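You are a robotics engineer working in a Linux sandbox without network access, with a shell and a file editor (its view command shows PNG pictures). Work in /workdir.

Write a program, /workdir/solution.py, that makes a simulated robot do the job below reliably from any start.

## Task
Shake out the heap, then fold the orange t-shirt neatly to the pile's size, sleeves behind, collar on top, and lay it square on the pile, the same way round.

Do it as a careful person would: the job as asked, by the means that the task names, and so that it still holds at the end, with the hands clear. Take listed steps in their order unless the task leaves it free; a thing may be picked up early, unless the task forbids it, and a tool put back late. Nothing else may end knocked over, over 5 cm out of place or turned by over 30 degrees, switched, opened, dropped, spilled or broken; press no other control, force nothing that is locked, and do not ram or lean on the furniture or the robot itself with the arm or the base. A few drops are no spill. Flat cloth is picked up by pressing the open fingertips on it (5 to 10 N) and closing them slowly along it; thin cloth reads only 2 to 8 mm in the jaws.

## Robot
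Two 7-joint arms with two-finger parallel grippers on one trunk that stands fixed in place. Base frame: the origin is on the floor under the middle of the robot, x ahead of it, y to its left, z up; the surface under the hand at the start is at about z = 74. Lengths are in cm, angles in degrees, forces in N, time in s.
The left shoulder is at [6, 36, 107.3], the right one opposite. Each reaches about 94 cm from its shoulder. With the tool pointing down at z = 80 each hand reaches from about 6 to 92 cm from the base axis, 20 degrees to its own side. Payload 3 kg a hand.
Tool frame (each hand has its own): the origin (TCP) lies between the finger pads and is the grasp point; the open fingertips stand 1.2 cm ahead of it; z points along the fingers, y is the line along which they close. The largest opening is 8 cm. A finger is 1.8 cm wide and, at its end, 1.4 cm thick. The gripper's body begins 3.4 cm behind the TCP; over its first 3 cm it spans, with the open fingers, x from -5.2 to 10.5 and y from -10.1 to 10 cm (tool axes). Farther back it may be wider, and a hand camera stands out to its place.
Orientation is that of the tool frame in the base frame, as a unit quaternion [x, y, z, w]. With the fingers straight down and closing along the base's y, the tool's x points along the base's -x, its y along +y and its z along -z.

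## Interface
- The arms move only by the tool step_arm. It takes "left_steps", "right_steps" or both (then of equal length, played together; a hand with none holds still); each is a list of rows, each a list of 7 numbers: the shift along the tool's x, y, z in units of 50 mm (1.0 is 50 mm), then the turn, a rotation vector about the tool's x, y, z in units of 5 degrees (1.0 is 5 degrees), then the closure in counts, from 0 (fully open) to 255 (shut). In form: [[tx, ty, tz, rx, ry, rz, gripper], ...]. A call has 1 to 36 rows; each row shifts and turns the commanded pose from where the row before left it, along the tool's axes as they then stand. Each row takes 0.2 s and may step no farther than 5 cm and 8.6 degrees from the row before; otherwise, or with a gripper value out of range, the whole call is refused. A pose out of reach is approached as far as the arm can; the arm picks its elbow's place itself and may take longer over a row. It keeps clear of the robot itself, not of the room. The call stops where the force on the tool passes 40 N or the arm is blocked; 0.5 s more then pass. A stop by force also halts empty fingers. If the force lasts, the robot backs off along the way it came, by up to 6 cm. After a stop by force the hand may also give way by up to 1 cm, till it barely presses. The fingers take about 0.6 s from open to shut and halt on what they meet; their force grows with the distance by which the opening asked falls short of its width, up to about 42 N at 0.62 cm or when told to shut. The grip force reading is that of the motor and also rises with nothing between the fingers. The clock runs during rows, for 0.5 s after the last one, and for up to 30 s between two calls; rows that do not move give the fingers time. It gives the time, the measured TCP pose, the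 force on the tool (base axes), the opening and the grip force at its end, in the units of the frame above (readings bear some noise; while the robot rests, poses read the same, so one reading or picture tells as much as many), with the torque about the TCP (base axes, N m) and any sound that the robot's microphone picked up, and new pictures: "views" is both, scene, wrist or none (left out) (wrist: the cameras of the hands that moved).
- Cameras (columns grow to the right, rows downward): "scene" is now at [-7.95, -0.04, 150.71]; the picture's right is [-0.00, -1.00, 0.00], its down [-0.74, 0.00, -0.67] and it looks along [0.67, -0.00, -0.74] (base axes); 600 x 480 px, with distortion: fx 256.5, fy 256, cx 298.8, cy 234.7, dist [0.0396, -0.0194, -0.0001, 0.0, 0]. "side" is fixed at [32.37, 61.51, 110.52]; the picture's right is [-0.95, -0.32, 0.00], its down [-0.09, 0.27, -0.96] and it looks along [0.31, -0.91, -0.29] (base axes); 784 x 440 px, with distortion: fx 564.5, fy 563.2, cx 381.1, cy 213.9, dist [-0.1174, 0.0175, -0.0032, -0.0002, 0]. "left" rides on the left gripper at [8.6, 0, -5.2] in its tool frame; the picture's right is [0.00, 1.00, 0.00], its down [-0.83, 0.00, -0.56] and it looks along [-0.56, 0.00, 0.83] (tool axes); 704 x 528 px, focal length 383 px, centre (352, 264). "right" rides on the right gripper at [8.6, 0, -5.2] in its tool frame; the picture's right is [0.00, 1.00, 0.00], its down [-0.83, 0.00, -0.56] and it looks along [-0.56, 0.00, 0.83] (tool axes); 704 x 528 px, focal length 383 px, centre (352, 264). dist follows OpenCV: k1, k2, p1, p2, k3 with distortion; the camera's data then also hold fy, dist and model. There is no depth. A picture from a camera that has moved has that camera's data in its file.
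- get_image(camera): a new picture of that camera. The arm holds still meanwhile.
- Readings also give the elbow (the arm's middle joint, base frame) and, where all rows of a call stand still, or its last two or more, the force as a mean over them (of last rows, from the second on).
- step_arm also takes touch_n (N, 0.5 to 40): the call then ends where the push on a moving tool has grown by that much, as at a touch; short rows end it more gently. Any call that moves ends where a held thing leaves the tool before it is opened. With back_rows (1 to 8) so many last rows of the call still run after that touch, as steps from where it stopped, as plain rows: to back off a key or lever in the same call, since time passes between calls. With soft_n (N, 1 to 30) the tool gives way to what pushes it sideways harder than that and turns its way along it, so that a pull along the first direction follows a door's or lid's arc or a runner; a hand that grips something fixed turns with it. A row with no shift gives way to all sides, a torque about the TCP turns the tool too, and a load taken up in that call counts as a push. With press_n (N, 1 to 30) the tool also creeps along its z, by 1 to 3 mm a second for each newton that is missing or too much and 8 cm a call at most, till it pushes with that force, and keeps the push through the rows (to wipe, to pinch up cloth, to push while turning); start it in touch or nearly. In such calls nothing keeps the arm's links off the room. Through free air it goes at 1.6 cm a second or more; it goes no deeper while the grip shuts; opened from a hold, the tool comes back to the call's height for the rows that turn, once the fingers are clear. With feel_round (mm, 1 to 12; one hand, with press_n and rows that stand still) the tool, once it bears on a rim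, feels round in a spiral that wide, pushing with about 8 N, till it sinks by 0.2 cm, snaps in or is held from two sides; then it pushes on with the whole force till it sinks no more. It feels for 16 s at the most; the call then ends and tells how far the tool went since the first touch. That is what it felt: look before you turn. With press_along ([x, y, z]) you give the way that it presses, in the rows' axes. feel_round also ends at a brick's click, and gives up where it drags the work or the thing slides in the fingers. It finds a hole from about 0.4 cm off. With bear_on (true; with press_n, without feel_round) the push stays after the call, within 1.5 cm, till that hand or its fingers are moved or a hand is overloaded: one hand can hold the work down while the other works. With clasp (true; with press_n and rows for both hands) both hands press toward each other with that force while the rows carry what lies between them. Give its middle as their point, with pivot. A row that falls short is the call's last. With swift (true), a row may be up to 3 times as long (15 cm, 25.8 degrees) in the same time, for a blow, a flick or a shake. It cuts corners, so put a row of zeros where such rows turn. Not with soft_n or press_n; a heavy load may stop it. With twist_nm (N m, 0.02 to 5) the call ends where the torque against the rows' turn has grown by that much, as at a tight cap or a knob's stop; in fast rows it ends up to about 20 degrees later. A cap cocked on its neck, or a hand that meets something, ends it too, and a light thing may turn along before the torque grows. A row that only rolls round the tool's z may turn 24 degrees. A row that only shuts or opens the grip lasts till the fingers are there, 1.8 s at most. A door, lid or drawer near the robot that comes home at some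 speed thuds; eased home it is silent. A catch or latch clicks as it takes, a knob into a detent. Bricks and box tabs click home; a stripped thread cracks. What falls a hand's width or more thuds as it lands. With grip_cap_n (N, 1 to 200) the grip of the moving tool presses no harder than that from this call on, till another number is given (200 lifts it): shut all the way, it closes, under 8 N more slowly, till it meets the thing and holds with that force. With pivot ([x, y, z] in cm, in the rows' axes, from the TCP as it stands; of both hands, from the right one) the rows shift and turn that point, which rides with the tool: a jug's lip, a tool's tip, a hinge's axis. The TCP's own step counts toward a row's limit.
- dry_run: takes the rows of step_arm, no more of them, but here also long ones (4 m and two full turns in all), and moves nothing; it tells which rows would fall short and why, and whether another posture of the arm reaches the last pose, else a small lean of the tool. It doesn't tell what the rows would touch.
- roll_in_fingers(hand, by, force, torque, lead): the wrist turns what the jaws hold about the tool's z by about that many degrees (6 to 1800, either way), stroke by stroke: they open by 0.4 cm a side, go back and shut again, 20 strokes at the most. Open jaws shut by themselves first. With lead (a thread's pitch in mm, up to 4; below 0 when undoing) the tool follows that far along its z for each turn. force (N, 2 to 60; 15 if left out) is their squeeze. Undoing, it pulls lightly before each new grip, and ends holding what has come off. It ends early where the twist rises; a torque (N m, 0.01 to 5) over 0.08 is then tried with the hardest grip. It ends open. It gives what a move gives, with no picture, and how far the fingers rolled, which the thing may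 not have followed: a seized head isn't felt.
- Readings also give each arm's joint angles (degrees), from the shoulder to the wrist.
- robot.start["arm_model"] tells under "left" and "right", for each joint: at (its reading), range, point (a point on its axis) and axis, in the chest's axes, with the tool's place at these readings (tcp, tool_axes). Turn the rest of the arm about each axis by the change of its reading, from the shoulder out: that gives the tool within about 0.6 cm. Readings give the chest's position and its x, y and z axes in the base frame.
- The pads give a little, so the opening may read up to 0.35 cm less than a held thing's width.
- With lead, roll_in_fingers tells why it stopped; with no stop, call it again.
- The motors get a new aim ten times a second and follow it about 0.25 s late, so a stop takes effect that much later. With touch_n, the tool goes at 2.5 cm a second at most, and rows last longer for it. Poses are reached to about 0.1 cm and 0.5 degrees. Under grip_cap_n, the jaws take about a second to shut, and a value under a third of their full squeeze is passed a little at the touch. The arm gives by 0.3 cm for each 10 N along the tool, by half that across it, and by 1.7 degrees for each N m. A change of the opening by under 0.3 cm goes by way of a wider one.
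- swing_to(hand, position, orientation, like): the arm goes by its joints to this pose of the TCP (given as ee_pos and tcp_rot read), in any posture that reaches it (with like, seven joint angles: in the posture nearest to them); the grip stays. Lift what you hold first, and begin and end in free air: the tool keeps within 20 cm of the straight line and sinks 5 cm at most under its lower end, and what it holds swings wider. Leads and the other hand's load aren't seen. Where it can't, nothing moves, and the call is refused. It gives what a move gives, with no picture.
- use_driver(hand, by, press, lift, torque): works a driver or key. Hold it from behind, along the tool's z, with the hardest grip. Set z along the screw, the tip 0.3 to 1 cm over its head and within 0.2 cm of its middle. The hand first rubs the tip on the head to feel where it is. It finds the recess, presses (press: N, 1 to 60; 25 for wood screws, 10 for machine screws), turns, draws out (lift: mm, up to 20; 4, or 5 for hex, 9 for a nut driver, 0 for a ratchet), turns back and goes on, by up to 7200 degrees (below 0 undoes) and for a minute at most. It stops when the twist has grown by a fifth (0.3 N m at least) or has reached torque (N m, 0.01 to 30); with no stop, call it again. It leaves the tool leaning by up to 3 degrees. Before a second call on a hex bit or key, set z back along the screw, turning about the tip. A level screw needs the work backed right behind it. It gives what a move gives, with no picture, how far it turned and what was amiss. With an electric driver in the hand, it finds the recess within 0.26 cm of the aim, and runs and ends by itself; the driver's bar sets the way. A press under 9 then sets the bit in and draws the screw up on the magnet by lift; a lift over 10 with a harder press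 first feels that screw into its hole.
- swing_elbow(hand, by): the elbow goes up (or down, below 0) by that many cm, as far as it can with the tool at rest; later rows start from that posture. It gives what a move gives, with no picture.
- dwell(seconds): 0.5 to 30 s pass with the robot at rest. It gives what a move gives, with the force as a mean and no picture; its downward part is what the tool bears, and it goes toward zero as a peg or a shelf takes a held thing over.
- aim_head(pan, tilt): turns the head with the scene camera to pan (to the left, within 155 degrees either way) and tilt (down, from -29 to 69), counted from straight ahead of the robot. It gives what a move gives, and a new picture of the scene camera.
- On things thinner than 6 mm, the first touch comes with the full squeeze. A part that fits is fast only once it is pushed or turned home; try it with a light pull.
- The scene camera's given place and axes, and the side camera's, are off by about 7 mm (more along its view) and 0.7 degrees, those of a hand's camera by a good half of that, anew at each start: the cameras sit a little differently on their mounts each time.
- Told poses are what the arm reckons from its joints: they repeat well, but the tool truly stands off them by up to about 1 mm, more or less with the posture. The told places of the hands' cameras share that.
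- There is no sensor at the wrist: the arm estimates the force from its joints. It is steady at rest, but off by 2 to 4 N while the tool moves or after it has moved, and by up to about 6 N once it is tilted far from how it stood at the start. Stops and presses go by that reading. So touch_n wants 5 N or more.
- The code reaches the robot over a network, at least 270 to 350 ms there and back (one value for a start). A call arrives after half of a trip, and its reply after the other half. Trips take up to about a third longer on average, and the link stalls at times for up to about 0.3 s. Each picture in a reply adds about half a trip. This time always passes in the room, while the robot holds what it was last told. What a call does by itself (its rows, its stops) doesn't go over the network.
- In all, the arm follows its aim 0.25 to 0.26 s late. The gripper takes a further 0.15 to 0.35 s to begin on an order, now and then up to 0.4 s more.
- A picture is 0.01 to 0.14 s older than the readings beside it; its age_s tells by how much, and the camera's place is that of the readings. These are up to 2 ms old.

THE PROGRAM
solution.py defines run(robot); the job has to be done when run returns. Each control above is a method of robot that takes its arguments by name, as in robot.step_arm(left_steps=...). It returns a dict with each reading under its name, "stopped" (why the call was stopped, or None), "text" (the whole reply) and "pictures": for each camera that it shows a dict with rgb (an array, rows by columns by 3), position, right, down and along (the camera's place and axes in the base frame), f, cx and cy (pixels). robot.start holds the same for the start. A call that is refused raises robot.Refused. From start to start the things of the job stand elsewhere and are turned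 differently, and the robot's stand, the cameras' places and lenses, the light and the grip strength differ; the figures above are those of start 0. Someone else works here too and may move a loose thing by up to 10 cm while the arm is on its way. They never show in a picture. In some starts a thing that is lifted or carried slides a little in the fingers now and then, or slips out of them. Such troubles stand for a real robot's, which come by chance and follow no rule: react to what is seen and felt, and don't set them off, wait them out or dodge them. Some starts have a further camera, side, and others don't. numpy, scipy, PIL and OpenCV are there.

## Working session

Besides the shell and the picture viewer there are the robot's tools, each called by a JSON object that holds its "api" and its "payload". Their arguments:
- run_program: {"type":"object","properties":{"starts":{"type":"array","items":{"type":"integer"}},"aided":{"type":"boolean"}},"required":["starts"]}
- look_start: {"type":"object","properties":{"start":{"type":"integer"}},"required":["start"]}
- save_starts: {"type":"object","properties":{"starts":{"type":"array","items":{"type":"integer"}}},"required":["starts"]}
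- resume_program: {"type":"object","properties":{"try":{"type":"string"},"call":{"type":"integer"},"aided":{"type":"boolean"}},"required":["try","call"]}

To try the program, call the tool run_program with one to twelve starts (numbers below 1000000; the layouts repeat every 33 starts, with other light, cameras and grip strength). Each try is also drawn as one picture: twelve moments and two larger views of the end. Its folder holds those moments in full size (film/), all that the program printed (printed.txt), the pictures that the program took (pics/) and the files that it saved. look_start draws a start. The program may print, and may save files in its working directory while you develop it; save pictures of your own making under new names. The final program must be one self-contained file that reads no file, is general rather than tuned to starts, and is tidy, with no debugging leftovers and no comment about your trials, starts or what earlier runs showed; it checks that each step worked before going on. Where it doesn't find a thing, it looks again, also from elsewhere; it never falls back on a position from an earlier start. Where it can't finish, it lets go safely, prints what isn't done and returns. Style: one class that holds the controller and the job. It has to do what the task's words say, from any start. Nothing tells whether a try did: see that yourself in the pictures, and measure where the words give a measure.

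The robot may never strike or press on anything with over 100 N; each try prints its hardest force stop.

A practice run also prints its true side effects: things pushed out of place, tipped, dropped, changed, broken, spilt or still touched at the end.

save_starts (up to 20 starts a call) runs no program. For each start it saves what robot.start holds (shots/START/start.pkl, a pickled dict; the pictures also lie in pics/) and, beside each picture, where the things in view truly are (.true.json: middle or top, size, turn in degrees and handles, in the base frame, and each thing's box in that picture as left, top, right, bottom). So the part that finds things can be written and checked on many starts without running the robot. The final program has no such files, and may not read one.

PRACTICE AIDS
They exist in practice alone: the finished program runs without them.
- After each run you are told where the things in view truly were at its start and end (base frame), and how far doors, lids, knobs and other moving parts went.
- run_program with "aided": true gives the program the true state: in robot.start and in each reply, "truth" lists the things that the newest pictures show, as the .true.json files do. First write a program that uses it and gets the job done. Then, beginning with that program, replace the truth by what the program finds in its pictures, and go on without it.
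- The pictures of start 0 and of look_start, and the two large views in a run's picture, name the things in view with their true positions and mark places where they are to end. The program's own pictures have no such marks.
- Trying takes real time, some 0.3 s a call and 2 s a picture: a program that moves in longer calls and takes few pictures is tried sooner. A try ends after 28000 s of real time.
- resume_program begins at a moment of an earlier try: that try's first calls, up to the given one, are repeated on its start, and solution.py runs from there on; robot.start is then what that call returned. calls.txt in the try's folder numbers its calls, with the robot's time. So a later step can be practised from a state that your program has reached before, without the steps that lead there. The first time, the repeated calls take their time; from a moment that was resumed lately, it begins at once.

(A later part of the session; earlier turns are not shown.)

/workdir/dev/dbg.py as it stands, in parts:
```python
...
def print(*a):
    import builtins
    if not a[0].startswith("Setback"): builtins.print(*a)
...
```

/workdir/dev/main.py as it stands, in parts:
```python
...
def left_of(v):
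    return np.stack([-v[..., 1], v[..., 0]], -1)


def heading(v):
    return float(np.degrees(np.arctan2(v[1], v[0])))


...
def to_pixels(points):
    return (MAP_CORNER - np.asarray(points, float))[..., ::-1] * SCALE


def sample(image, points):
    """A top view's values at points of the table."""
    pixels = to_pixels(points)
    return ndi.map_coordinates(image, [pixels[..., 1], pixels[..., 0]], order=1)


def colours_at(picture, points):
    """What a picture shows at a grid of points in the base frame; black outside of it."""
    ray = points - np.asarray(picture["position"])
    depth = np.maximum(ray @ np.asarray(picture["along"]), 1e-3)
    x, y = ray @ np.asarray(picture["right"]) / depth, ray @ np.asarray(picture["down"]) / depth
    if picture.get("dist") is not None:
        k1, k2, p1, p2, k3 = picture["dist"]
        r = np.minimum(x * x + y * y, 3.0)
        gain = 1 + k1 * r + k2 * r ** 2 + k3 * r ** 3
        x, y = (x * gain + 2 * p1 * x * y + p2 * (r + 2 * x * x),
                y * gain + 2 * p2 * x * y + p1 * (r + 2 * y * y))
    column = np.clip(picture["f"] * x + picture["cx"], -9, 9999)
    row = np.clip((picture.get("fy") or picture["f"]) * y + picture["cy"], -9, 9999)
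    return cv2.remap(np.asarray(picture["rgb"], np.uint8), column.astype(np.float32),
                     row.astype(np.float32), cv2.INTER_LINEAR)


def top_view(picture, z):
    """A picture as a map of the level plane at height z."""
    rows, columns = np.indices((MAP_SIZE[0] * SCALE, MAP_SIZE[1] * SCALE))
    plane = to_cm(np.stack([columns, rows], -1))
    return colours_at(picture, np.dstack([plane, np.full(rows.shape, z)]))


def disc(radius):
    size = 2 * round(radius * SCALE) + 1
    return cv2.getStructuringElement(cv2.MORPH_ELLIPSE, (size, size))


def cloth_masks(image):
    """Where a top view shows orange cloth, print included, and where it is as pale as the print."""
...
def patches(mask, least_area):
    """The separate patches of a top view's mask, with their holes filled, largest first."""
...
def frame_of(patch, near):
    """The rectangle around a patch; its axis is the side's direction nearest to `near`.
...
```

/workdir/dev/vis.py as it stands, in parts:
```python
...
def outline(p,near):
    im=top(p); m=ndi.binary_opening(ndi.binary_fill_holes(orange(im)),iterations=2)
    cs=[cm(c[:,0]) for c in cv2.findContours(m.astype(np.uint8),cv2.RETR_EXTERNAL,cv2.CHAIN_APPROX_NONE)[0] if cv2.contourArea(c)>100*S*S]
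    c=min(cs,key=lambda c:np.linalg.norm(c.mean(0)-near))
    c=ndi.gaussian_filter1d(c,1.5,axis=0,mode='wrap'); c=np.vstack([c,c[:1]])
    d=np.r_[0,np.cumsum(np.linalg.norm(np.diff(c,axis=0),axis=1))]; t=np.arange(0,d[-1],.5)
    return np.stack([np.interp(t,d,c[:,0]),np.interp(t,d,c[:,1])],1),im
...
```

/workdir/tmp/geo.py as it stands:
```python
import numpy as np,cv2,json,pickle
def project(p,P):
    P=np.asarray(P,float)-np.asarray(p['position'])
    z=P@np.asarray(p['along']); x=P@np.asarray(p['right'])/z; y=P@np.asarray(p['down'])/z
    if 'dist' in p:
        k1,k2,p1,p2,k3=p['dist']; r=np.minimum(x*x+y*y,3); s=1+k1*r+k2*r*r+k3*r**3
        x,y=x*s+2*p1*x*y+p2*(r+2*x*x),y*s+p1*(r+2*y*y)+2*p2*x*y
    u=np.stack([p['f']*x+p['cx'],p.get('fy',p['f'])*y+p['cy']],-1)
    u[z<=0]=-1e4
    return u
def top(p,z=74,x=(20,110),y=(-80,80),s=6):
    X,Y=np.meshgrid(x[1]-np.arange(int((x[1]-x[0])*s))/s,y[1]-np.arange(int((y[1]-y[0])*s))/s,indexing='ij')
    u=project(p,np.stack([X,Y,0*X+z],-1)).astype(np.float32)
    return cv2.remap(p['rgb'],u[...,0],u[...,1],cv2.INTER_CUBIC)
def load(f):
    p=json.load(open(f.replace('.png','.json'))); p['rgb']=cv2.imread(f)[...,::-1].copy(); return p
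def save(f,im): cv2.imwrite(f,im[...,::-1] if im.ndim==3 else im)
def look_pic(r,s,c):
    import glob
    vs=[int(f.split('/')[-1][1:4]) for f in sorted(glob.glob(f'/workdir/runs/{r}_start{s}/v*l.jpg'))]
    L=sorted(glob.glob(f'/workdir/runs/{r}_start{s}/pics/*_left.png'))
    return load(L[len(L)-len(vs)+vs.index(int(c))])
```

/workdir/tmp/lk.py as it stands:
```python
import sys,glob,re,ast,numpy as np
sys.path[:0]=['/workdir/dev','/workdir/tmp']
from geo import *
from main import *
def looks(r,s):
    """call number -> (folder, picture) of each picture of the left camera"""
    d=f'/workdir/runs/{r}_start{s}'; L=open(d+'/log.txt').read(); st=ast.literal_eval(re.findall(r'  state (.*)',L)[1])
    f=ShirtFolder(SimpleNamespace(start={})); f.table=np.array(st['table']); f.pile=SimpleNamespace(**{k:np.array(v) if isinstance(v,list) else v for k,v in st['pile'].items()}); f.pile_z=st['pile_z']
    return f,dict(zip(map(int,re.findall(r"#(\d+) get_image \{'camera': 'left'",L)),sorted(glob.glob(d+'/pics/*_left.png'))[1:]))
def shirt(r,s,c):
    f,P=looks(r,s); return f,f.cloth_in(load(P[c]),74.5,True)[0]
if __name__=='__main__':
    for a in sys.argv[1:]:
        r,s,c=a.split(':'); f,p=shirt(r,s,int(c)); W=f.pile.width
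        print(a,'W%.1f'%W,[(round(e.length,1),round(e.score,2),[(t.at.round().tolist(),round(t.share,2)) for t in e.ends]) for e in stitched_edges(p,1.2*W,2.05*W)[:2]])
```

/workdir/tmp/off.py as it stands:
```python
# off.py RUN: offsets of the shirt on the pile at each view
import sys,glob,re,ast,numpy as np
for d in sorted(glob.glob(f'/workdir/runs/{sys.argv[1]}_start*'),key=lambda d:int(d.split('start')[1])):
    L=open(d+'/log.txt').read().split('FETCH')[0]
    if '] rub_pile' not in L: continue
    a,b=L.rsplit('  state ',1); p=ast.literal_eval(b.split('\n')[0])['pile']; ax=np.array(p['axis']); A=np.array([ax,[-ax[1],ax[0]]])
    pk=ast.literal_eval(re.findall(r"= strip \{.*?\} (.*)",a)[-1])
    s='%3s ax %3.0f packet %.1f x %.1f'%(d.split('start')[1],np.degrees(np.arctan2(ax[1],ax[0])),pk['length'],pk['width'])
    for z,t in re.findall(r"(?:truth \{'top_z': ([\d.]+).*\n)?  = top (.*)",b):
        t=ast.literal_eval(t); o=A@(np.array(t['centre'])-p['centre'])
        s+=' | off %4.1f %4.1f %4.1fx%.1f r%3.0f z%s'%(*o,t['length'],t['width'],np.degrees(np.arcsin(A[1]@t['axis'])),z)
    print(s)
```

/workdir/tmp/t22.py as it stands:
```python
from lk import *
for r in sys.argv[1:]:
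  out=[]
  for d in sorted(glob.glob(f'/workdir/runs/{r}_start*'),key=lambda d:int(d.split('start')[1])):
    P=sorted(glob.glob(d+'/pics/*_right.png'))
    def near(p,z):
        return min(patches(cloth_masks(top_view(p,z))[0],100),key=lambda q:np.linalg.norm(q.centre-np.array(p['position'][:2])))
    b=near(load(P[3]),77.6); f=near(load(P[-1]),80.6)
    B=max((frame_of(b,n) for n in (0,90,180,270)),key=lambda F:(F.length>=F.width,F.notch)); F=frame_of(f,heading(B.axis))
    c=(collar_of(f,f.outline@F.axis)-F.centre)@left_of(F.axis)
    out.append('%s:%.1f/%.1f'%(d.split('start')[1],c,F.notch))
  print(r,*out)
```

{"api": "run_program", "payload": {"starts": [1001,2002,3003,4007,5013,6027,7004,8026,9028,10016,20000,30030]}}

```text
start 1001: the program ran to its end; ended at 497 s after 169 calls; force stops 0; side effects: none; picture: runs/039_start1001/film.png
truly, at the start (base frame, cm): orange painting t-shirt middle [56.2, -0.5, 76.2], its own corners (two of the hem, then the upper outer ends) [[51.1, -2.6, 74.3], [56.7, 0.0, 74.2], [59.2, -6.8, 74.1], [52.4, 11.2, 74.2]], the middle of its top edge [61.0, 2.8, 74.2], 22% lying open; folded orange t-shirt middle [59.0, -26.1, 78.1], turned -107.0 degrees; folded orange t-shirt middle [59.9, -26.0, 76.0], turned -110.0 degrees; shirt pile board middle [59.6, -25.8, 74.5], turned -108.0 degrees
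truly, at the end (base frame, cm): orange painting t-shirt middle [58.2, -25.6, 80.3], its own corners (two of the hem, then the upper outer ends) [[69.8, -23.8, 80.3], [66.0, -32.8, 79.7], [63.4, -24.0, 80.8], [59.0, -30.4, 80.0]], the middle of its top edge [69.5, -26.7, 79.3], 29% lying open; folded orange t-shirt middle [59.0, -26.1, 78.1], turned -107.0 degrees; folded orange t-shirt middle [59.9, -26.0, 76.0], turned -110.0 degrees; shirt pile board middle [59.6, -25.8, 74.5], turned -108.0 degrees

start 2002: the program ran to its end; ended at 465 s after 153 calls; force stops 0; side effects: none; picture: runs/039_start2002/film.png
truly, at the start (base frame, cm): orange painting t-shirt middle [62.2, 5.3, 76.2], its own corners (two of the hem, then the upper outer ends) [[57.1, 3.0, 74.3], [62.6, 5.9, 74.2], [65.4, -0.9, 74.1], [57.9, 16.8, 74.2]], the middle of its top edge [66.8, 8.8, 74.2], 22% lying open; folded orange t-shirt middle [58.7, -32.3, 78.1], turned -101.0 degrees; folded orange t-shirt middle [59.7, -32.6, 76.0], turned -103.0 degrees; shirt pile board middle [59.3, -32.0, 74.5], turned -102.0 degrees
truly, at the end (base frame, cm): orange painting t-shirt middle [57.5, -31.9, 80.4], its own corners (two of the hem, then the upper outer ends) [[67.3, -28.9, 80.0], [65.2, -37.7, 79.6], [63.3, -28.2, 81.1], [59.4, -37.2, 80.3]], the middle of its top edge [69.2, -34.4, 79.5], 28% lying open; folded orange t-shirt middle [58.8, -32.3, 78.1], turned -101.0 degrees; folded orange t-shirt middle [59.7, -32.5, 76.0], turned -103.0 degrees; shirt pile board middle [59.3, -32.0, 74.5], turned -102.0 degrees

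start 3003: the program ran to its end; ended at 579 s after 192 calls; force stops 0; side effects: none; picture: runs/039_start3003/film.png
truly, at the start (base frame, cm): orange painting t-shirt middle [63.2, 6.9, 76.2], its own corners (two of the hem, then the upper outer ends) [[58.2, 4.4, 74.3], [63.6, 7.5, 74.2], [66.6, 0.8, 74.1], [58.5, 18.3, 74.2]], the middle of its top edge [67.7, 10.5, 74.2], 22% lying open; folded orange t-shirt middle [63.4, -30.5, 78.1], turned -83.0 degrees; folded orange t-shirt middle [64.6, -29.6, 76.0], turned -86.0 degrees; shirt pile board middle [63.9, -30.0, 74.5], turned -85.0 degrees
truly, at the end (base frame, cm): orange painting t-shirt middle [62.3, -30.3, 80.3], its own corners (two of the hem, then the upper outer ends) [[69.9, -25.3, 79.7], [72.7, -32.9, 79.5], [64.5, -23.6, 81.1], [66.1, -34.3, 80.1]], the middle of its top edge [74.4, -29.6, 79.3], 28% lying open; folded orange t-shirt middle [63.5, -30.5, 78.1], turned -83.0 degrees; folded orange t-shirt middle [64.6, -29.6, 76.0], turned -86.0 degrees; shirt pile board middle [63.9, -30.0, 74.5], turned -85.0 degrees

start 4007: the program ran to its end; ended at 530 s after 167 calls; force stops 0; side effects: none; picture: runs/039_start4007/film.png
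truly, at the start (base frame, cm): orange painting t-shirt middle [63.4, 4.7, 76.2], its own corners (two of the hem, then the upper outer ends) [[58.6, 1.9, 74.3], [63.7, 5.3, 74.2], [67.3, -1.1, 74.1], [57.8, 15.7, 74.2]], the middle of its top edge [67.6, 8.7, 74.2], 22% lying open; folded orange t-shirt middle [62.7, -23.1, 78.1], turned -98.0 degrees; folded orange t-shirt middle [63.7, -23.4, 76.0], turned -101.0 degrees; shirt pile board middle [63.3, -22.7, 74.5], turned -99.0 degrees
truly, at the end (base frame, cm): orange painting t-shirt middle [60.7, -23.0, 80.3], its own corners (two of the hem, then the upper outer ends) [[70.2, -20.7, 80.2], [71.0, -29.2, 79.5], [64.7, -17.3, 81.4], [62.4, -29.0, 80.2]], the middle of its top edge [72.6, -24.8, 79.3], 27% lying open; folded orange t-shirt middle [62.7, -23.0, 78.1], turned -98.0 degrees; folded orange t-shirt middle [63.7, -23.4, 76.0], turned -101.0 degrees; shirt pile board middle [63.3, -22.7, 74.5], turned -99.0 degrees

start 5013: the program ran to its end; ended at 581 s after 197 calls; force stops 1, the hardest at 40 N; side effects: none; picture: runs/039_start5013/film.png
truly, at the start (base frame, cm): orange painting t-shirt middle [62.3, -0.5, 76.2], its own corners (two of the hem, then the upper outer ends) [[57.1, -2.4, 74.3], [62.7, 0.0, 74.2], [65.0, -7.0, 74.1], [58.9, 11.3, 74.2]], the middle of its top edge [67.2, 2.6, 74.2], 22% lying open; folded orange t-shirt middle [59.3, -34.0, 78.1], turned -89.0 degrees; folded orange t-shirt middle [60.3, -33.6, 76.0], turned -92.0 degrees; shirt pile board middle [59.8, -33.5, 74.5], turned -90.0 degrees
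truly, at the end (base frame, cm): orange painting t-shirt middle [57.2, -33.9, 80.3], its own corners (two of the hem, then the upper outer ends) [[66.6, -28.8, 80.3], [68.1, -37.0, 79.4], [60.2, -27.5, 81.1], [58.3, -38.3, 80.0]], the middle of its top edge [69.1, -32.9, 79.3], 27% lying open; folded orange t-shirt middle [59.3, -34.0, 78.1], turned -89.0 degrees; folded orange t-shirt middle [60.3, -33.6, 76.0], turned -92.0 degrees; shirt pile board middle [59.8, -33.5, 74.5], turned -90.0 degrees

start 6027: the program ran to its end; ended at 480 s after 166 calls; force stops 0; side effects: none; picture: runs/039_start6027/film.png
truly, at the start (base frame, cm): orange painting t-shirt middle [61.0, 9.7, 76.2], its own corners (two of the hem, then the upper outer ends) [[56.1, 7.0, 74.3], [61.3, 10.3, 74.2], [64.7, 3.8, 74.1], [55.6, 20.8, 74.1]], the middle of its top edge [65.2, 13.6, 74.2], 22% lying open; folded orange t-shirt middle [61.3, -17.8, 78.1], turned -111.0 degrees; folded orange t-shirt middle [62.2, -17.4, 76.0], turned -114.0 degrees; shirt pile board middle [61.9, -17.5, 74.5], turned -112.0 degrees
truly, at the end (base frame, cm): orange painting t-shirt middle [60.1, -17.7, 80.4], its own corners (two of the hem, then the upper outer ends) [[69.8, -17.1, 80.0], [66.7, -23.2, 79.3], [66.7, -14.4, 80.6], [59.7, -22.5, 80.1]], the middle of its top edge [72.3, -22.3, 79.0], 29% lying open; folded orange t-shirt middle [61.3, -17.8, 78.1], turned -111.0 degrees; folded orange t-shirt middle [62.2, -17.4, 76.0], turned -114.0 degrees; shirt pile board middle [61.9, -17.5, 74.5], turned -112.0 degrees

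start 7004: the program ran to its end; ended at 589 s after 190 calls; force stops 0; side effects: none; picture: runs/039_start7004/film.png
truly, at the start (base frame, cm): orange painting t-shirt middle [66.5, 10.2, 76.2], its own corners (two of the hem, then the upper outer ends) [[61.9, 7.2, 74.3], [66.8, 10.9, 74.2], [70.6, 4.6, 74.1], [60.5, 21.0, 74.2]], the middle of its top edge [70.6, 14.4, 74.2], 22% lying open; folded orange t-shirt middle [62.7, -26.6, 78.1], turned -75.0 degrees; folded orange t-shirt middle [63.7, -25.4, 76.0], turned -78.0 degrees; shirt pile board middle [63.1, -26.0, 74.5], turned -76.0 degrees
truly, at the end (base frame, cm): orange painting t-shirt middle [61.8, -26.6, 80.4], its own corners (two of the hem, then the upper outer ends) [[69.1, -20.1, 79.7], [71.7, -28.8, 80.4], [64.4, -21.4, 80.6], [64.9, -30.2, 80.2]], the middle of its top edge [74.1, -24.4, 79.2], 30% lying open; folded orange t-shirt middle [62.7, -26.6, 78.1], turned -75.0 degrees; folded orange t-shirt middle [63.7, -25.4, 76.0], turned -78.0 degrees; shirt pile board middle [63.1, -26.0, 74.5], turned -76.0 degrees

start 8026: the program ran to its end; ended at 560 s after 188 calls; force stops 0; side effects: none; picture: runs/039_start8026/film.png
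truly, at the start (base frame, cm): orange painting t-shirt middle [70.6, -18.7, 76.2], its own corners (two of the hem, then the upper outer ends) [[65.4, -20.7, 74.3], [71.1, -18.2, 74.2], [73.5, -25.1, 74.1], [67.0, -6.9, 74.2]], the middle of its top edge [75.4, -15.5, 74.2], 22% lying open; folded orange t-shirt middle [68.1, -48.8, 78.1], turned -61.0 degrees; folded orange t-shirt middle [68.7, -48.4, 76.0], turned -63.0 degrees; shirt pile board middle [68.3, -48.2, 74.5], turned -62.0 degrees
truly, at the end (base frame, cm): orange painting t-shirt middle [66.3, -48.9, 80.4], its own corners (two of the hem, then the upper outer ends) [[71.0, -41.3, 80.2], [77.4, -46.9, 79.3], [66.7, -42.5, 80.9], [70.5, -51.1, 80.2]], the middle of its top edge [76.2, -42.0, 79.3], 28% lying open; folded orange t-shirt middle [68.0, -48.8, 78.1], turned -61.0 degrees; folded orange t-shirt middle [68.6, -48.3, 76.0], turned -63.0 degrees; shirt pile board middle [68.3, -48.2, 74.5], turned -62.0 degrees
Setback: stopped in row 4 (right hand): the arm was blocked; the commanded pose is now the measured one

start 9028: the program ran to its end; ended at 519 s after 171 calls; force stops 3, the hardest at 40 N; side effects: none; picture: runs/039_start9028/film.png
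truly, at the start (base frame, cm): orange painting t-shirt middle [66.4, -24.4, 76.2], its own corners (two of the hem, then the upper outer ends) [[61.3, -26.6, 74.3], [66.8, -23.8, 74.2], [69.5, -30.7, 74.1], [62.2, -12.8, 74.2]], the middle of its top edge [71.0, -21.0, 74.2], 22% lying open; folded orange t-shirt middle [62.6, -62.7, 78.1], turned -81.0 degrees; folded orange t-shirt middle [63.7, -61.6, 76.0], turned -84.0 degrees
truly, at the end (base frame, cm): orange painting t-shirt middle [60.6, -63.1, 80.7], its own corners (two of the hem, then the upper outer ends) [[67.8, -59.5, 81.2], [69.2, -67.1, 79.6], [64.8, -58.8, 81.1], [63.9, -69.0, 80.1]], the middle of its top edge [71.3, -58.8, 79.3], 25% lying open; folded orange t-shirt middle [62.6, -62.7, 78.1], turned -81.0 degrees; folded orange t-shirt middle [63.7, -61.6, 76.0], turned -84.0 degrees; shirt pile board middle [63.0, -62.2, 74.5], turned -82.0 degrees

start 10016: the program ran to its end; ended at 487 s after 164 calls; force stops 0; side effects: none; picture: runs/039_start10016/film.png
truly, at the start (base frame, cm): orange painting t-shirt middle [62.0, -9.4, 76.2], its own corners (two of the hem, then the upper outer ends) [[56.8, -11.3, 74.3], [62.4, -8.9, 74.2], [64.8, -15.8, 74.1], [58.5, 2.4, 74.1]], the middle of its top edge [66.8, -6.3, 74.2], 22% lying open; folded orange t-shirt middle [64.3, -39.5, 78.1], turned -119.0 degrees; folded orange t-shirt middle [65.2, -39.2, 76.0], turned -121.0 degrees; shirt pile board middle [65.0, -39.3, 74.5], turned -120.0 degrees
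truly, at the end (base frame, cm): orange painting t-shirt middle [62.9, -38.3, 80.4], its own corners (two of the hem, then the upper outer ends) [[71.9, -39.7, 80.0], [70.5, -47.7, 79.8], [68.2, -34.4, 81.6], [63.0, -43.6, 80.0]], the middle of its top edge [74.0, -42.8, 79.3], 28% lying open; folded orange t-shirt middle [64.3, -39.5, 78.1], turned -119.0 degrees; folded orange t-shirt middle [65.2, -39.2, 76.0], turned -121.0 degrees; shirt pile board middle [65.0, -39.3, 74.5], turned -120.0 degrees

start 20000: the program ran to its end; ended at 633 s after 208 calls; force stops 0; side effects: none; picture: runs/039_start20000/film.png
truly, at the start (base frame, cm): orange painting t-shirt middle [58.7, -0.4, 76.2], its own corners (two of the hem, then the upper outer ends) [[53.8, -2.9, 74.3], [59.1, 0.2, 74.2], [62.2, -6.5, 74.1], [53.9, 10.9, 74.2]], the middle of its top edge [63.2, 3.3, 74.2], 22% lying open; folded orange t-shirt middle [55.5, -26.2, 78.1], turned -107.0 degrees; folded orange t-shirt middle [56.5, -26.1, 76.0], turned -110.0 degrees; shirt pile board middle [56.2, -26.0, 74.5], turned -108.0 degrees
truly, at the end (base frame, cm): orange painting t-shirt middle [54.0, -25.3, 80.4], its own corners (two of the hem, then the upper outer ends) [[63.3, -23.4, 79.5], [60.5, -31.6, 79.4], [60.4, -20.7, 80.7], [55.7, -30.5, 80.3]], the middle of its top edge [66.0, -29.4, 79.3], 29% lying open; folded orange t-shirt middle [55.5, -26.2, 78.1], turned -107.0 degrees; folded orange t-shirt middle [56.5, -26.1, 76.0], turned -110.0 degrees; shirt pile board middle [56.2, -25.9, 74.5], turned -108.0 degrees

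start 30030: the program ran to its end; ended at 471 s after 165 calls; force stops 0; side effects: none; picture: runs/039_start30030/film.png
truly, at the start (base frame, cm): orange painting t-shirt middle [63.2, 6.9, 76.2], its own corners (two of the hem, then the upper outer ends) [[58.2, 4.5, 74.3], [63.6, 7.5, 74.2], [66.6, 0.8, 74.1], [58.5, 18.3, 74.2]], the middle of its top edge [67.7, 10.5, 74.2], 22% lying open; folded orange t-shirt middle [63.5, -30.5, 78.1], turned -83.0 degrees; folded orange t-shirt middle [64.6, -29.6, 76.0], turned -86.0 degrees; shirt pile board middle [63.9, -30.0, 74.5], turned -85.0 degrees
truly, at the end (base frame, cm): orange painting t-shirt middle [62.5, -30.8, 80.4], its own corners (two of the hem, then the upper outer ends) [[70.6, -27.0, 79.8], [73.0, -35.8, 80.5], [65.0, -25.9, 80.6], [65.3, -34.6, 80.1]], the middle of its top edge [75.0, -30.4, 79.3], 29% lying open; folded orange t-shirt middle [63.5, -30.5, 78.1], turned -83.0 degrees; folded orange t-shirt middle [64.6, -29.6, 76.0], turned -86.0 degrees; shirt pile board middle [63.9, -30.0, 74.5], turned -85.0 degrees
```

```bash
cd /workdir/tmp; python3 cfin.py 039; python3 t22.py 039; cat ../runs/039_*/printed.txt
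```

```text
039_start1001 6 pile 22.8 x 19.6 shirt 22.9 x 20.9 off [0.1 0.5] rot 1.5 fill 0.91 edges [-0.1  0.5  0.4  1.1]
039_start2002 6 pile 22.6 x 19.0 shirt 23.4 x 19.2 off [ 0.  -0.1] rot -2.2 fill 0.94 edges [0.4 0.5 0.4 0.5]
039_start3003 7 pile 22.5 x 18.7 shirt 23.3 x 18.8 off [ 0.4 -0.1] rot 2.3 fill 0.91 edges [0.3 0.  0.7 0. ]
039_start4007 6 pile 22.4 x 18.6 shirt 23.0 x 18.3 off [-0.4 -0.5] rot 0.5 fill 0.94 edges [ 0.8  0.3 -0.1 -0.6]
039_start5013 6 pile 22.7 x 19.4 shirt 23.0 x 19.2 off [-0.5 -0. ] rot 3.2 fill 0.92 edges [0.9 0.4 0.  0. ]
039_start6027 6 pile 22.4 x 18.6 shirt 23.8 x 18.8 off [ 0.5 -0.5] rot -2.0 fill 0.93 edges [ 0.2  0.5  1.3 -0.3]
039_start7004 6 pile 23.0 x 19.6 shirt 24.4 x 20.7 off [ 0.4 -0.1] rot -1.9 fill 0.90 edges [0.3 0.4 1.3 0.8]
039_start8026 7 pile 22.3 x 18.6 shirt 23.3 x 19.6 off [-0.1  0.4] rot 6.4 fill 0.90 edges [1.  1.1 0.7 1.2]
039_start9028 8 pile 22.0 x 18.3 shirt 22.7 x 18.2 off [-0.5 -0.1] rot -4.0 fill 0.87 edges [0.9 0.2 0.1 0. ]
039_start10016 6 pile 22.4 x 18.6 shirt 23.1 x 18.7 off [-0.3  0.2] rot 4.0 fill 0.93 edges [1.2 0.5 0.4 0.5]
039_start20000 8 pile 22.8 x 19.5 shirt 24.7 x 19.2 off [-0.1  0.3] rot -1.5 fill 0.93 edges [ 1.  -0.4  0.9  0.3]
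039_start30030 6 pile 22.3 x 19.2 shirt 23.6 x 19.2 off [ 0.4 -0.4] rot -1.1 fill 0.93 edges [ 0.3  0.5  1.3 -0.2]
039 1001:1.1/0.7 2002:0.2/0.9 3003:-0.8/0.9 4007:-0.3/1.0 5013:-0.0/1.1 6027:1.4/0.8 7004:-0.7/0.8 8026:-0.1/1.1 9028:2.2/0.5 10016:0.4/1.0 20000:-0.1/1.1 30030:-0.8/0.7
Setback: stopped in row 4 (right hand): the arm was blocked; the commanded pose is now the measured one
```

View /workdir/tmp/m.png

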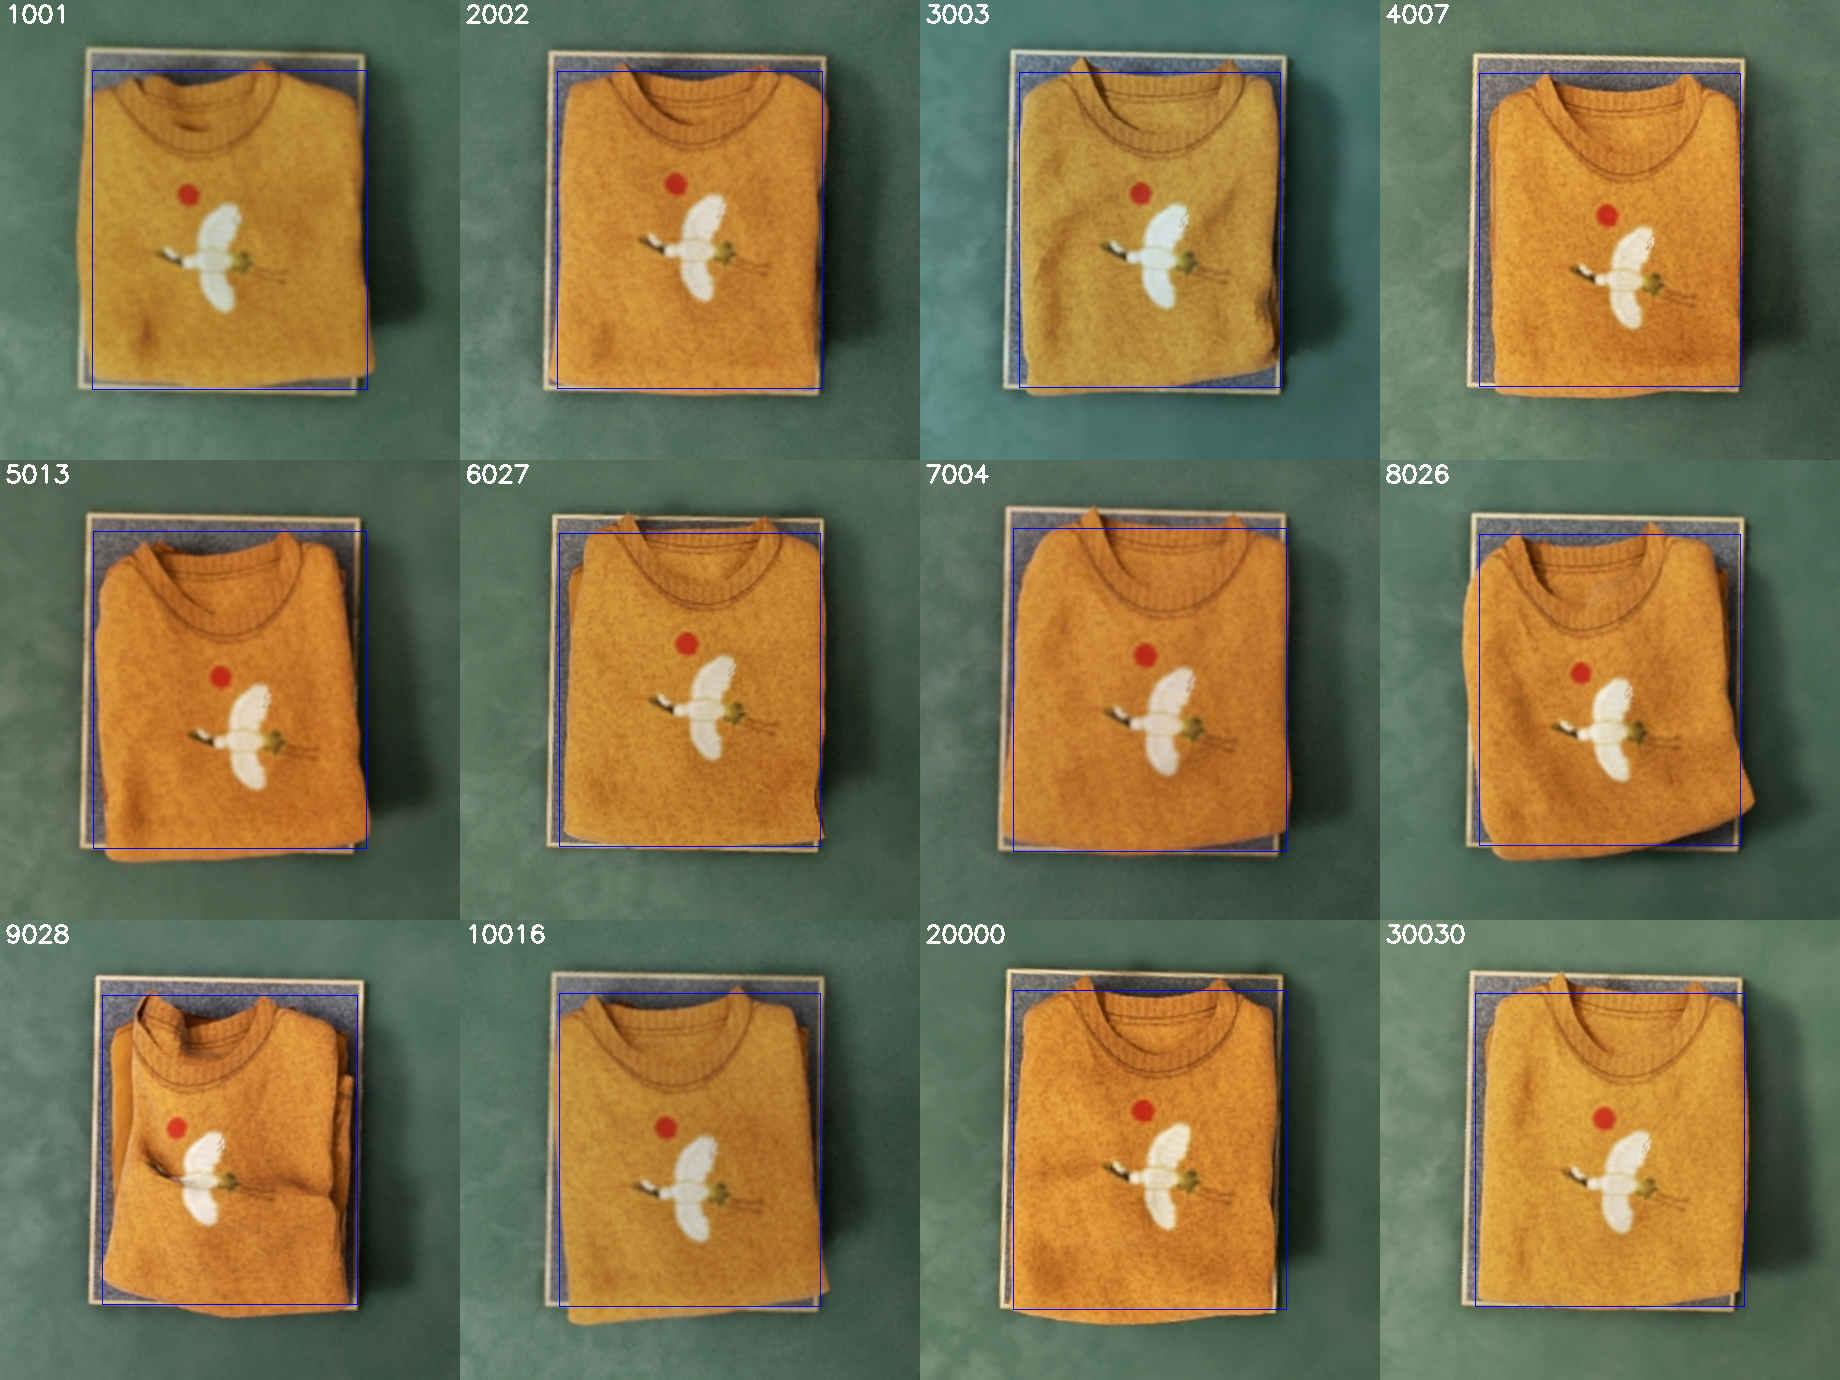

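```bash
cd /workdir/tmp; cat > sq.py <<'P'
# sq.py RUN:start ... : last three looks and the views on the pile
from lk import *
rows=[]
for a in sys.argv[1:]:
    r,s=a.split(':'); d=f'/workdir/runs/{r}_start{s}'; T=[]
    for f,z,S in [(f,74.5,S) for f,S in zip(sorted(glob.glob(d+'/pics/*_left.png'))[-3:],(5.5,5.5,10))]+[(f,80.6,10) for f in sorted(glob.glob(d+'/pics/*_right.png'))[5:][-3:]]:
        p=load(f)
        if z<80: c=min(patches(cloth_masks(top_view(p,z))[0],200),key=lambda q:np.linalg.norm(q.centre-np.array(p['position'][:2]))).centre
        else: b=load(sorted(glob.glob(d+'/pics/*_right.png'))[3]); c=min(patches(cloth_masks(top_view(b,77.6))[0],200),key=lambda q:np.linalg.norm(q.centre-np.array(b['position'][:2]))).centre
        n=300; g=(np.indices((n,n)).transpose(1,2,0)-n/2)/S
        t=colours_at(p,np.dstack([c-g,np.full((n,n),z)])).copy(); cv2.putText(t,s+' '+f.split('/')[-1][:5],(3,14),0,.45,(255,255,255),1); T.append(t)
    while len(T)<6:T.append(T[0]*0)
    rows.append(np.hstack(T))
cv2.imwrite('m.png',np.vstack(rows)[...,::-1])
P
python3 sq.py 039:9028 039:8026 039:3003 039:20000; for s in 9028 8026; do tail -52 ../runs/039_start$s/calls.txt | awk '{printf "%s:%s(%.1f) ",$1,substr($4,1,5),$2-p; p=$2}'; echo; echo; done
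```

```text
120:step_(360.6) 121:step_(1.6) 122:step_(2.9) 123:step_(5.5) 124:step_(5.2) 125:swing(5.0) 126:step_(1.7) 127:swing(3.9) 128:get_i(0.3) 129:swing(3.8) 130:step_(2.4) 131:swing(4.4) 132:get_i(0.3) 133:swing(6.9) 134:step_(1.7) 135:step_(3.6) 136:step_(7.0) 137:step_(1.7) 138:step_(2.8) 139:step_(6.6) 140:step_(4.1) 141:step_(2.0) 142:step_(3.2) 143:swing(3.5) 144:step_(1.4) 145:step_(3.8) 146:step_(3.6) 147:step_(1.3) 148:step_(1.4) 149:step_(3.7) 150:step_(8.6) 151:step_(1.3) 152:step_(1.8) 153:step_(3.8) 154:step_(2.8) 155:step_(1.3) 156:swing(4.6) 157:get_i(0.3) 158:swing(5.0) 159:step_(1.4) 160:step_(3.8) 161:step_(3.0) 162:step_(1.3) 163:swing(4.6) 164:get_i(0.4) 165:swing(5.0) 166:step_(1.4) 167:step_(3.9) 168:step_(2.4) 169:step_(1.3) 170:swing(4.6) 171:get_i(0.3) 

137:step_(416.5) 138:swing(2.0) 139:step_(1.9) 140:swing(2.9) 141:get_i(0.3) 142:step_(4.1) 143:step_(1.7) 144:step_(2.8) 145:step_(3.0) 146:step_(1.7) 147:step_(5.3) 148:step_(4.5) 149:swing(3.5) 150:step_(2.0) 151:swing(3.9) 152:get_i(0.3) 153:swing(3.5) 154:step_(1.7) 155:swing(3.7) 156:get_i(0.3) 157:swing(6.0) 158:step_(1.7) 159:step_(3.6) 160:step_(3.6) 161:step_(1.6) 162:step_(2.8) 163:step_(5.4) 164:step_(4.1) 165:step_(2.2) 166:step_(3.7) 167:swing(3.5) 168:step_(1.9) 169:step_(4.0) 170:step_(7.4) 171:step_(1.4) 172:step_(1.4) 173:step_(4.0) 174:step_(2.8) 175:step_(2.0) 176:step_(1.8) 177:step_(4.0) 178:step_(2.8) 179:step_(1.2) 180:swing(3.6) 181:get_i(0.3) 182:swing(4.3) 183:step_(1.5) 184:step_(3.8) 185:step_(2.8) 186:step_(1.2) 187:swing(3.8) 188:get_i(0.3) 
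```

View /workdir/tmp/m.png

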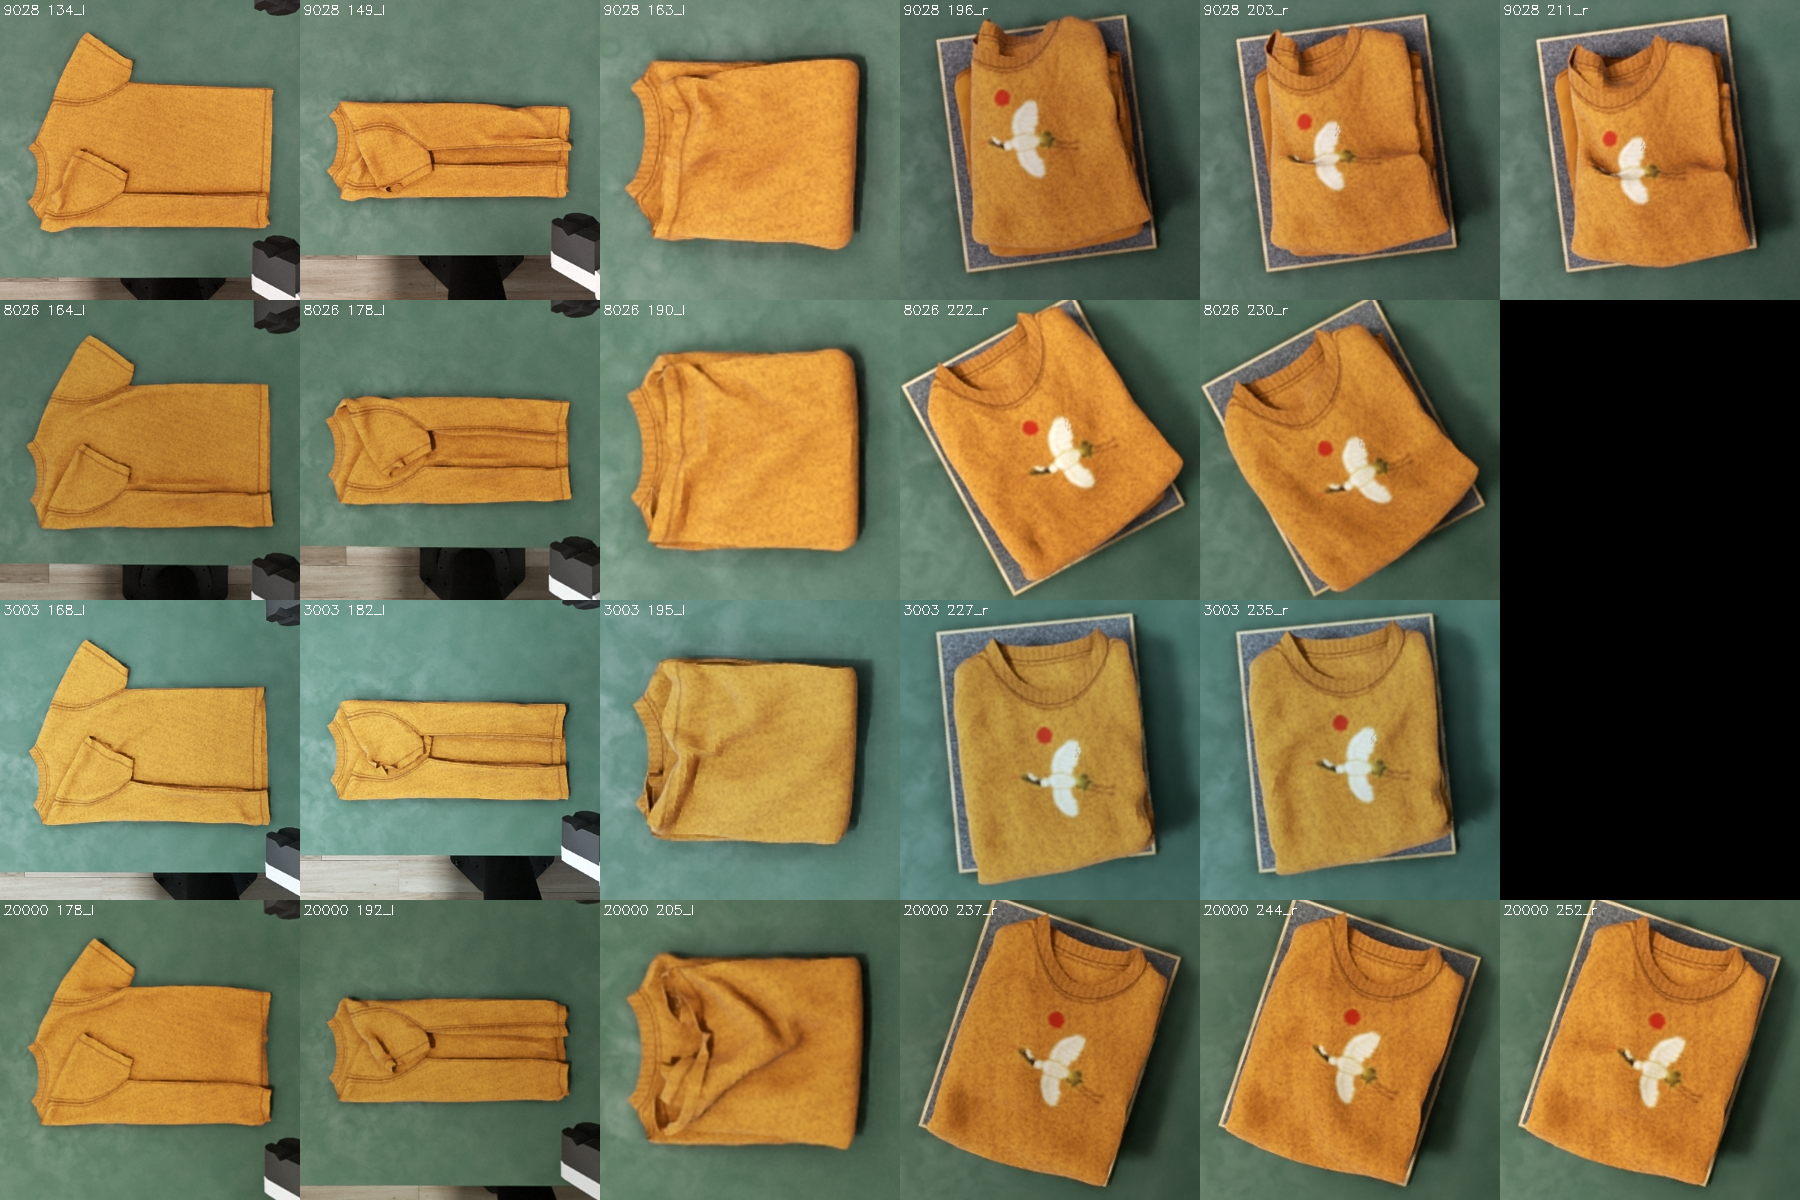

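```bash
cd /workdir/tmp; for r in 031 032 033 034 038; do python3 off.py $r | grep "|.*|" | sed "s/^/$r/" | cut -c1-200; done; cat > t23.py <<'P'
from lk import *
import pickle
from multiprocessing import Pool
def near(p,z):
    im=top_view(p,z); q=min(patches(cloth_masks(im)[0],100),key=lambda q:np.linalg.norm(q.centre-np.array(p['position'][:2]))); q.image=im; return q
def one(d):
    P=sorted(glob.glob(d+'/pics/*_right.png'))
    b=near(load(P[3]),77.6); B=max((frame_of(b,n) for n in (0,90,180,270)),key=lambda F:(F.length>=F.width,F.notch))
    return [(d.split('/')[-1][1:].replace('_start',':')+'abcdefghijk'[k]+('' if f!=P[-1] else '*'),B,near(load(f),80.6)) for k,f in enumerate(P[5:])]
with Pool(6) as p: R=sum(p.map(one,sorted(glob.glob('/workdir/runs/03[123589]_start*'))),[])
pickle.dump(R,open('fin.pkl','wb')); print(len(R))
P
python3 t23.py
```

```text
031 42 ax  -4 packet 23.4 x 20.5 | off  0.8 -0.1 24.0x19.4 r -2 z83.9 | off -0.5 -0.2 23.2x19.4 r -3 z83.7
031 47 ax  -8 packet 23.1 x 20.1 | off  1.9  0.5 25.3x20.1 r  2 z83.8 | off  1.1  0.1 23.7x20.1 r  3 z83.6
031 53 ax  14 packet 24.2 x 20.8 | off  0.4 -1.0 25.9x21.2 r -2 z82.8 | off  0.1 -0.4 25.9x21.1 r -2 z82.8 | off -0.1  0.1 25.8x21.0 r -2 z82.9
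031 55 ax -11 packet 22.4 x 19.4 | off -0.6 -0.2 23.2x19.5 r  3 z82.9 | off  0.4 -0.2 23.2x19.6 r  3 z83.1
031 58 ax  -7 packet 22.7 x 19.2 | off  0.0 -0.4 24.0x19.1 r  5 z82.8 | off -0.1  0.3 23.7x19.1 r  6 z82.7
031 60 ax -26 packet 22.8 x 20.6 | off -1.1  0.1 24.0x20.4 r -3 z82.8 | off  0.5 -0.3 24.2x20.4 r -4 z83.0
033102 ax  21 packet 22.9 x 20.0 | off  0.6 -0.7 24.1x19.9 r -1 z | off  0.1 -0.3 23.5x20.5 r -3 z
033105 ax  29 packet 22.7 x 19.6 | off  0.6 -0.2 23.8x18.4 r  1 z | off -0.1  0.0 23.1x18.3 r  1 z
034  1 ax  14 packet 23.0 x 20.3 | off -0.0 -0.6 23.3x20.0 r -3 z82.5 | off -0.1  0.1 23.1x19.8 r -3 z82.5
038128 ax   6 packet 23.1 x 18.9 | off  0.8  0.1 24.8x19.9 r  1 z | off -0.3  0.2 23.8x20.1 r -1 z
038129 ax   1 packet 22.8 x 18.8 | off -1.2  0.0 24.0x19.2 r  1 z | off -0.2  0.0 23.8x19.4 r  1 z
92
```

```bash
cd /workdir/tmp; cat > t24.py <<'P'
from lk import *
import pickle
R=pickle.load(open('fin.pkl','rb')); O=[]
for name,B,f in R:
    F=frame_of(f,heading(B.axis)); ax=np.array([F.axis,left_of(F.axis)])
    al,ac=((f.outline-F.centre)@ax.T).T
    tips=[f.outline[np.where((s*ac>1.5)&(s*ac<8),al,0).argmax()] for s in (1,-1)]
    c=(np.mean(tips,0)-B.centre)@left_of(B.axis); w=np.linalg.norm(tips[0]-tips[1])
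    sh=ndi.gaussian_filter(np.log(f.image[...,0].astype(np.float32)+10),1.2)
    bh=cv2.morphologyEx(sh,cv2.MORPH_BLACKHAT,disc(1.0))
    g=np.stack(np.meshgrid(np.arange(-F.length/2+1.5,F.length/2-9,.15),np.arange(-F.width/2+1.8,F.width/2-1.8,.15)),-1)
    pts=F.centre+g@ax; v=sample(bh*cv2.erode(f.mask,disc(1)),pts)
    O.append((name,c,w,heading(F.axis)-heading(B.axis),F.fill,(v>.1).sum()*.0225,(v>.2).sum()*.0225,B,f))
for k,t in ((1,'collar'),(3,'rot'),(5,'cr.1'),(6,'cr.2')):
    print(t,*['%s %.1f'%(o[0],o[k]) for o in sorted(O,key=lambda o:-abs(o[k]))[:14]],'median %.1f'%np.median([abs(o[k]) for o in O]),sep=' | ')
for k,t in ((2,'width'),(4,'fill')):
    print(t,*['%s %.2f'%(o[0],o[k]) for o in sorted(O,key=lambda o:o[k])[:14]],'median %.2f'%np.median([abs(o[k]) for o in O]),sep=' | ')
bad=sorted(O,key=lambda o:-max(abs(o[1])/2,abs(o[3])/5,(1-o[4])/.125))[:18]; T=[]
for o in bad:
    B,f=o[-2:]; n=300;S=10; g=(np.indices((n,n)).transpose(1,2,0)-n/2)/S; px=to_pixels(B.centre-g@np.array([B.axis,left_of(B.axis)])).astype(np.float32)
    t=cv2.remap(f.image,px[...,0],px[...,1],cv2.INTER_CUBIC); cv2.rectangle(t,(int(n/2-B.width/2*S),int(n/2-B.length/2*S)),(int(n/2+B.width/2*S),int(n/2+B.length/2*S)),(0,0,255),1)
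    cv2.putText(t,'%s c%.1f r%.1f f%.2f'%(o[0],o[1],o[3],o[4]),(3,13),0,.45,(255,255,255),1); T.append(t)
cv2.imwrite('m.png',np.vstack([np.hstack(T[i:i+6]) for i in range(0,18,6)])[...,::-1])
P
python3 t24.py
```

```text
collar | 38:127a* 2.4 | 32:65a* -2.1 | 31:58b* 2.1 | 39:8026b* 2.1 | 38:126a* 1.8 | 39:9028b 1.8 | 35:122a* -1.7 | 31:43a* 1.7 | 39:10016a* 1.7 | 39:9028c* 1.6 | 39:1001a* 1.5 | 31:55b* 1.5 | 33:104a* 1.4 | 31:56a 1.4 | median 0.4
rot | 39:8026b* 6.4 | 31:58b* 5.7 | 39:8026a 5.4 | 31:58a 5.1 | 32:59a* -4.7 | 32:65a* -4.6 | 33:107a* 4.6 | 35:121a* -4.5 | 38:126a* 4.2 | 31:60b* -4.0 | 35:118b* -4.0 | 39:9028c* -4.0 | 39:10016a* 4.0 | 33:104a* 3.9 | median 1.7
cr.1 | 39:9028c* 13.0 | 31:53c 13.0 | 31:53d* 12.8 | 31:53b 12.8 | 31:53a 12.3 | 31:42a 11.5 | 31:42b* 11.3 | 39:9028b 10.9 | 31:47a 9.7 | 39:3003b* 9.6 | 31:47b* 8.5 | 39:8026a 8.5 | 39:20000a 7.9 | 38:124a* 7.8 | median 4.7
cr.2 | 31:53c 7.3 | 31:53d* 7.1 | 39:9028c* 6.2 | 31:53b 6.2 | 31:42a 5.4 | 31:53a 4.7 | 39:9028b 4.3 | 31:42b* 4.3 | 38:124a* 3.9 | 39:8026a 3.5 | 33:104a* 3.1 | 35:115a* 3.0 | 39:20000c* 3.0 | 38:130a* 2.9 | median 2.3
width | 39:1001a* 7.18 | 31:47a 7.49 | 39:9028b 7.93 | 39:9028a 8.11 | 39:9028c* 8.22 | 31:47b* 8.29 | 31:55a 8.59 | 32:62a* 8.84 | 31:43a* 8.93 | 33:110a* 9.11 | 39:5013a* 9.21 | 35:112a* 9.30 | 35:116a* 9.35 | 38:127a* 9.37 | median 9.87
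fill | 38:128a 0.84 | 39:9028a 0.86 | 38:128b* 0.86 | 39:9028b 0.87 | 31:47a 0.87 | 39:9028c* 0.87 | 33:102b* 0.88 | 35:116a* 0.89 | 35:120a* 0.89 | 31:47b* 0.89 | 33:109a* 0.89 | 39:7004a* 0.90 | 33:110a* 0.90 | 33:102a 0.90 | median 0.91
```

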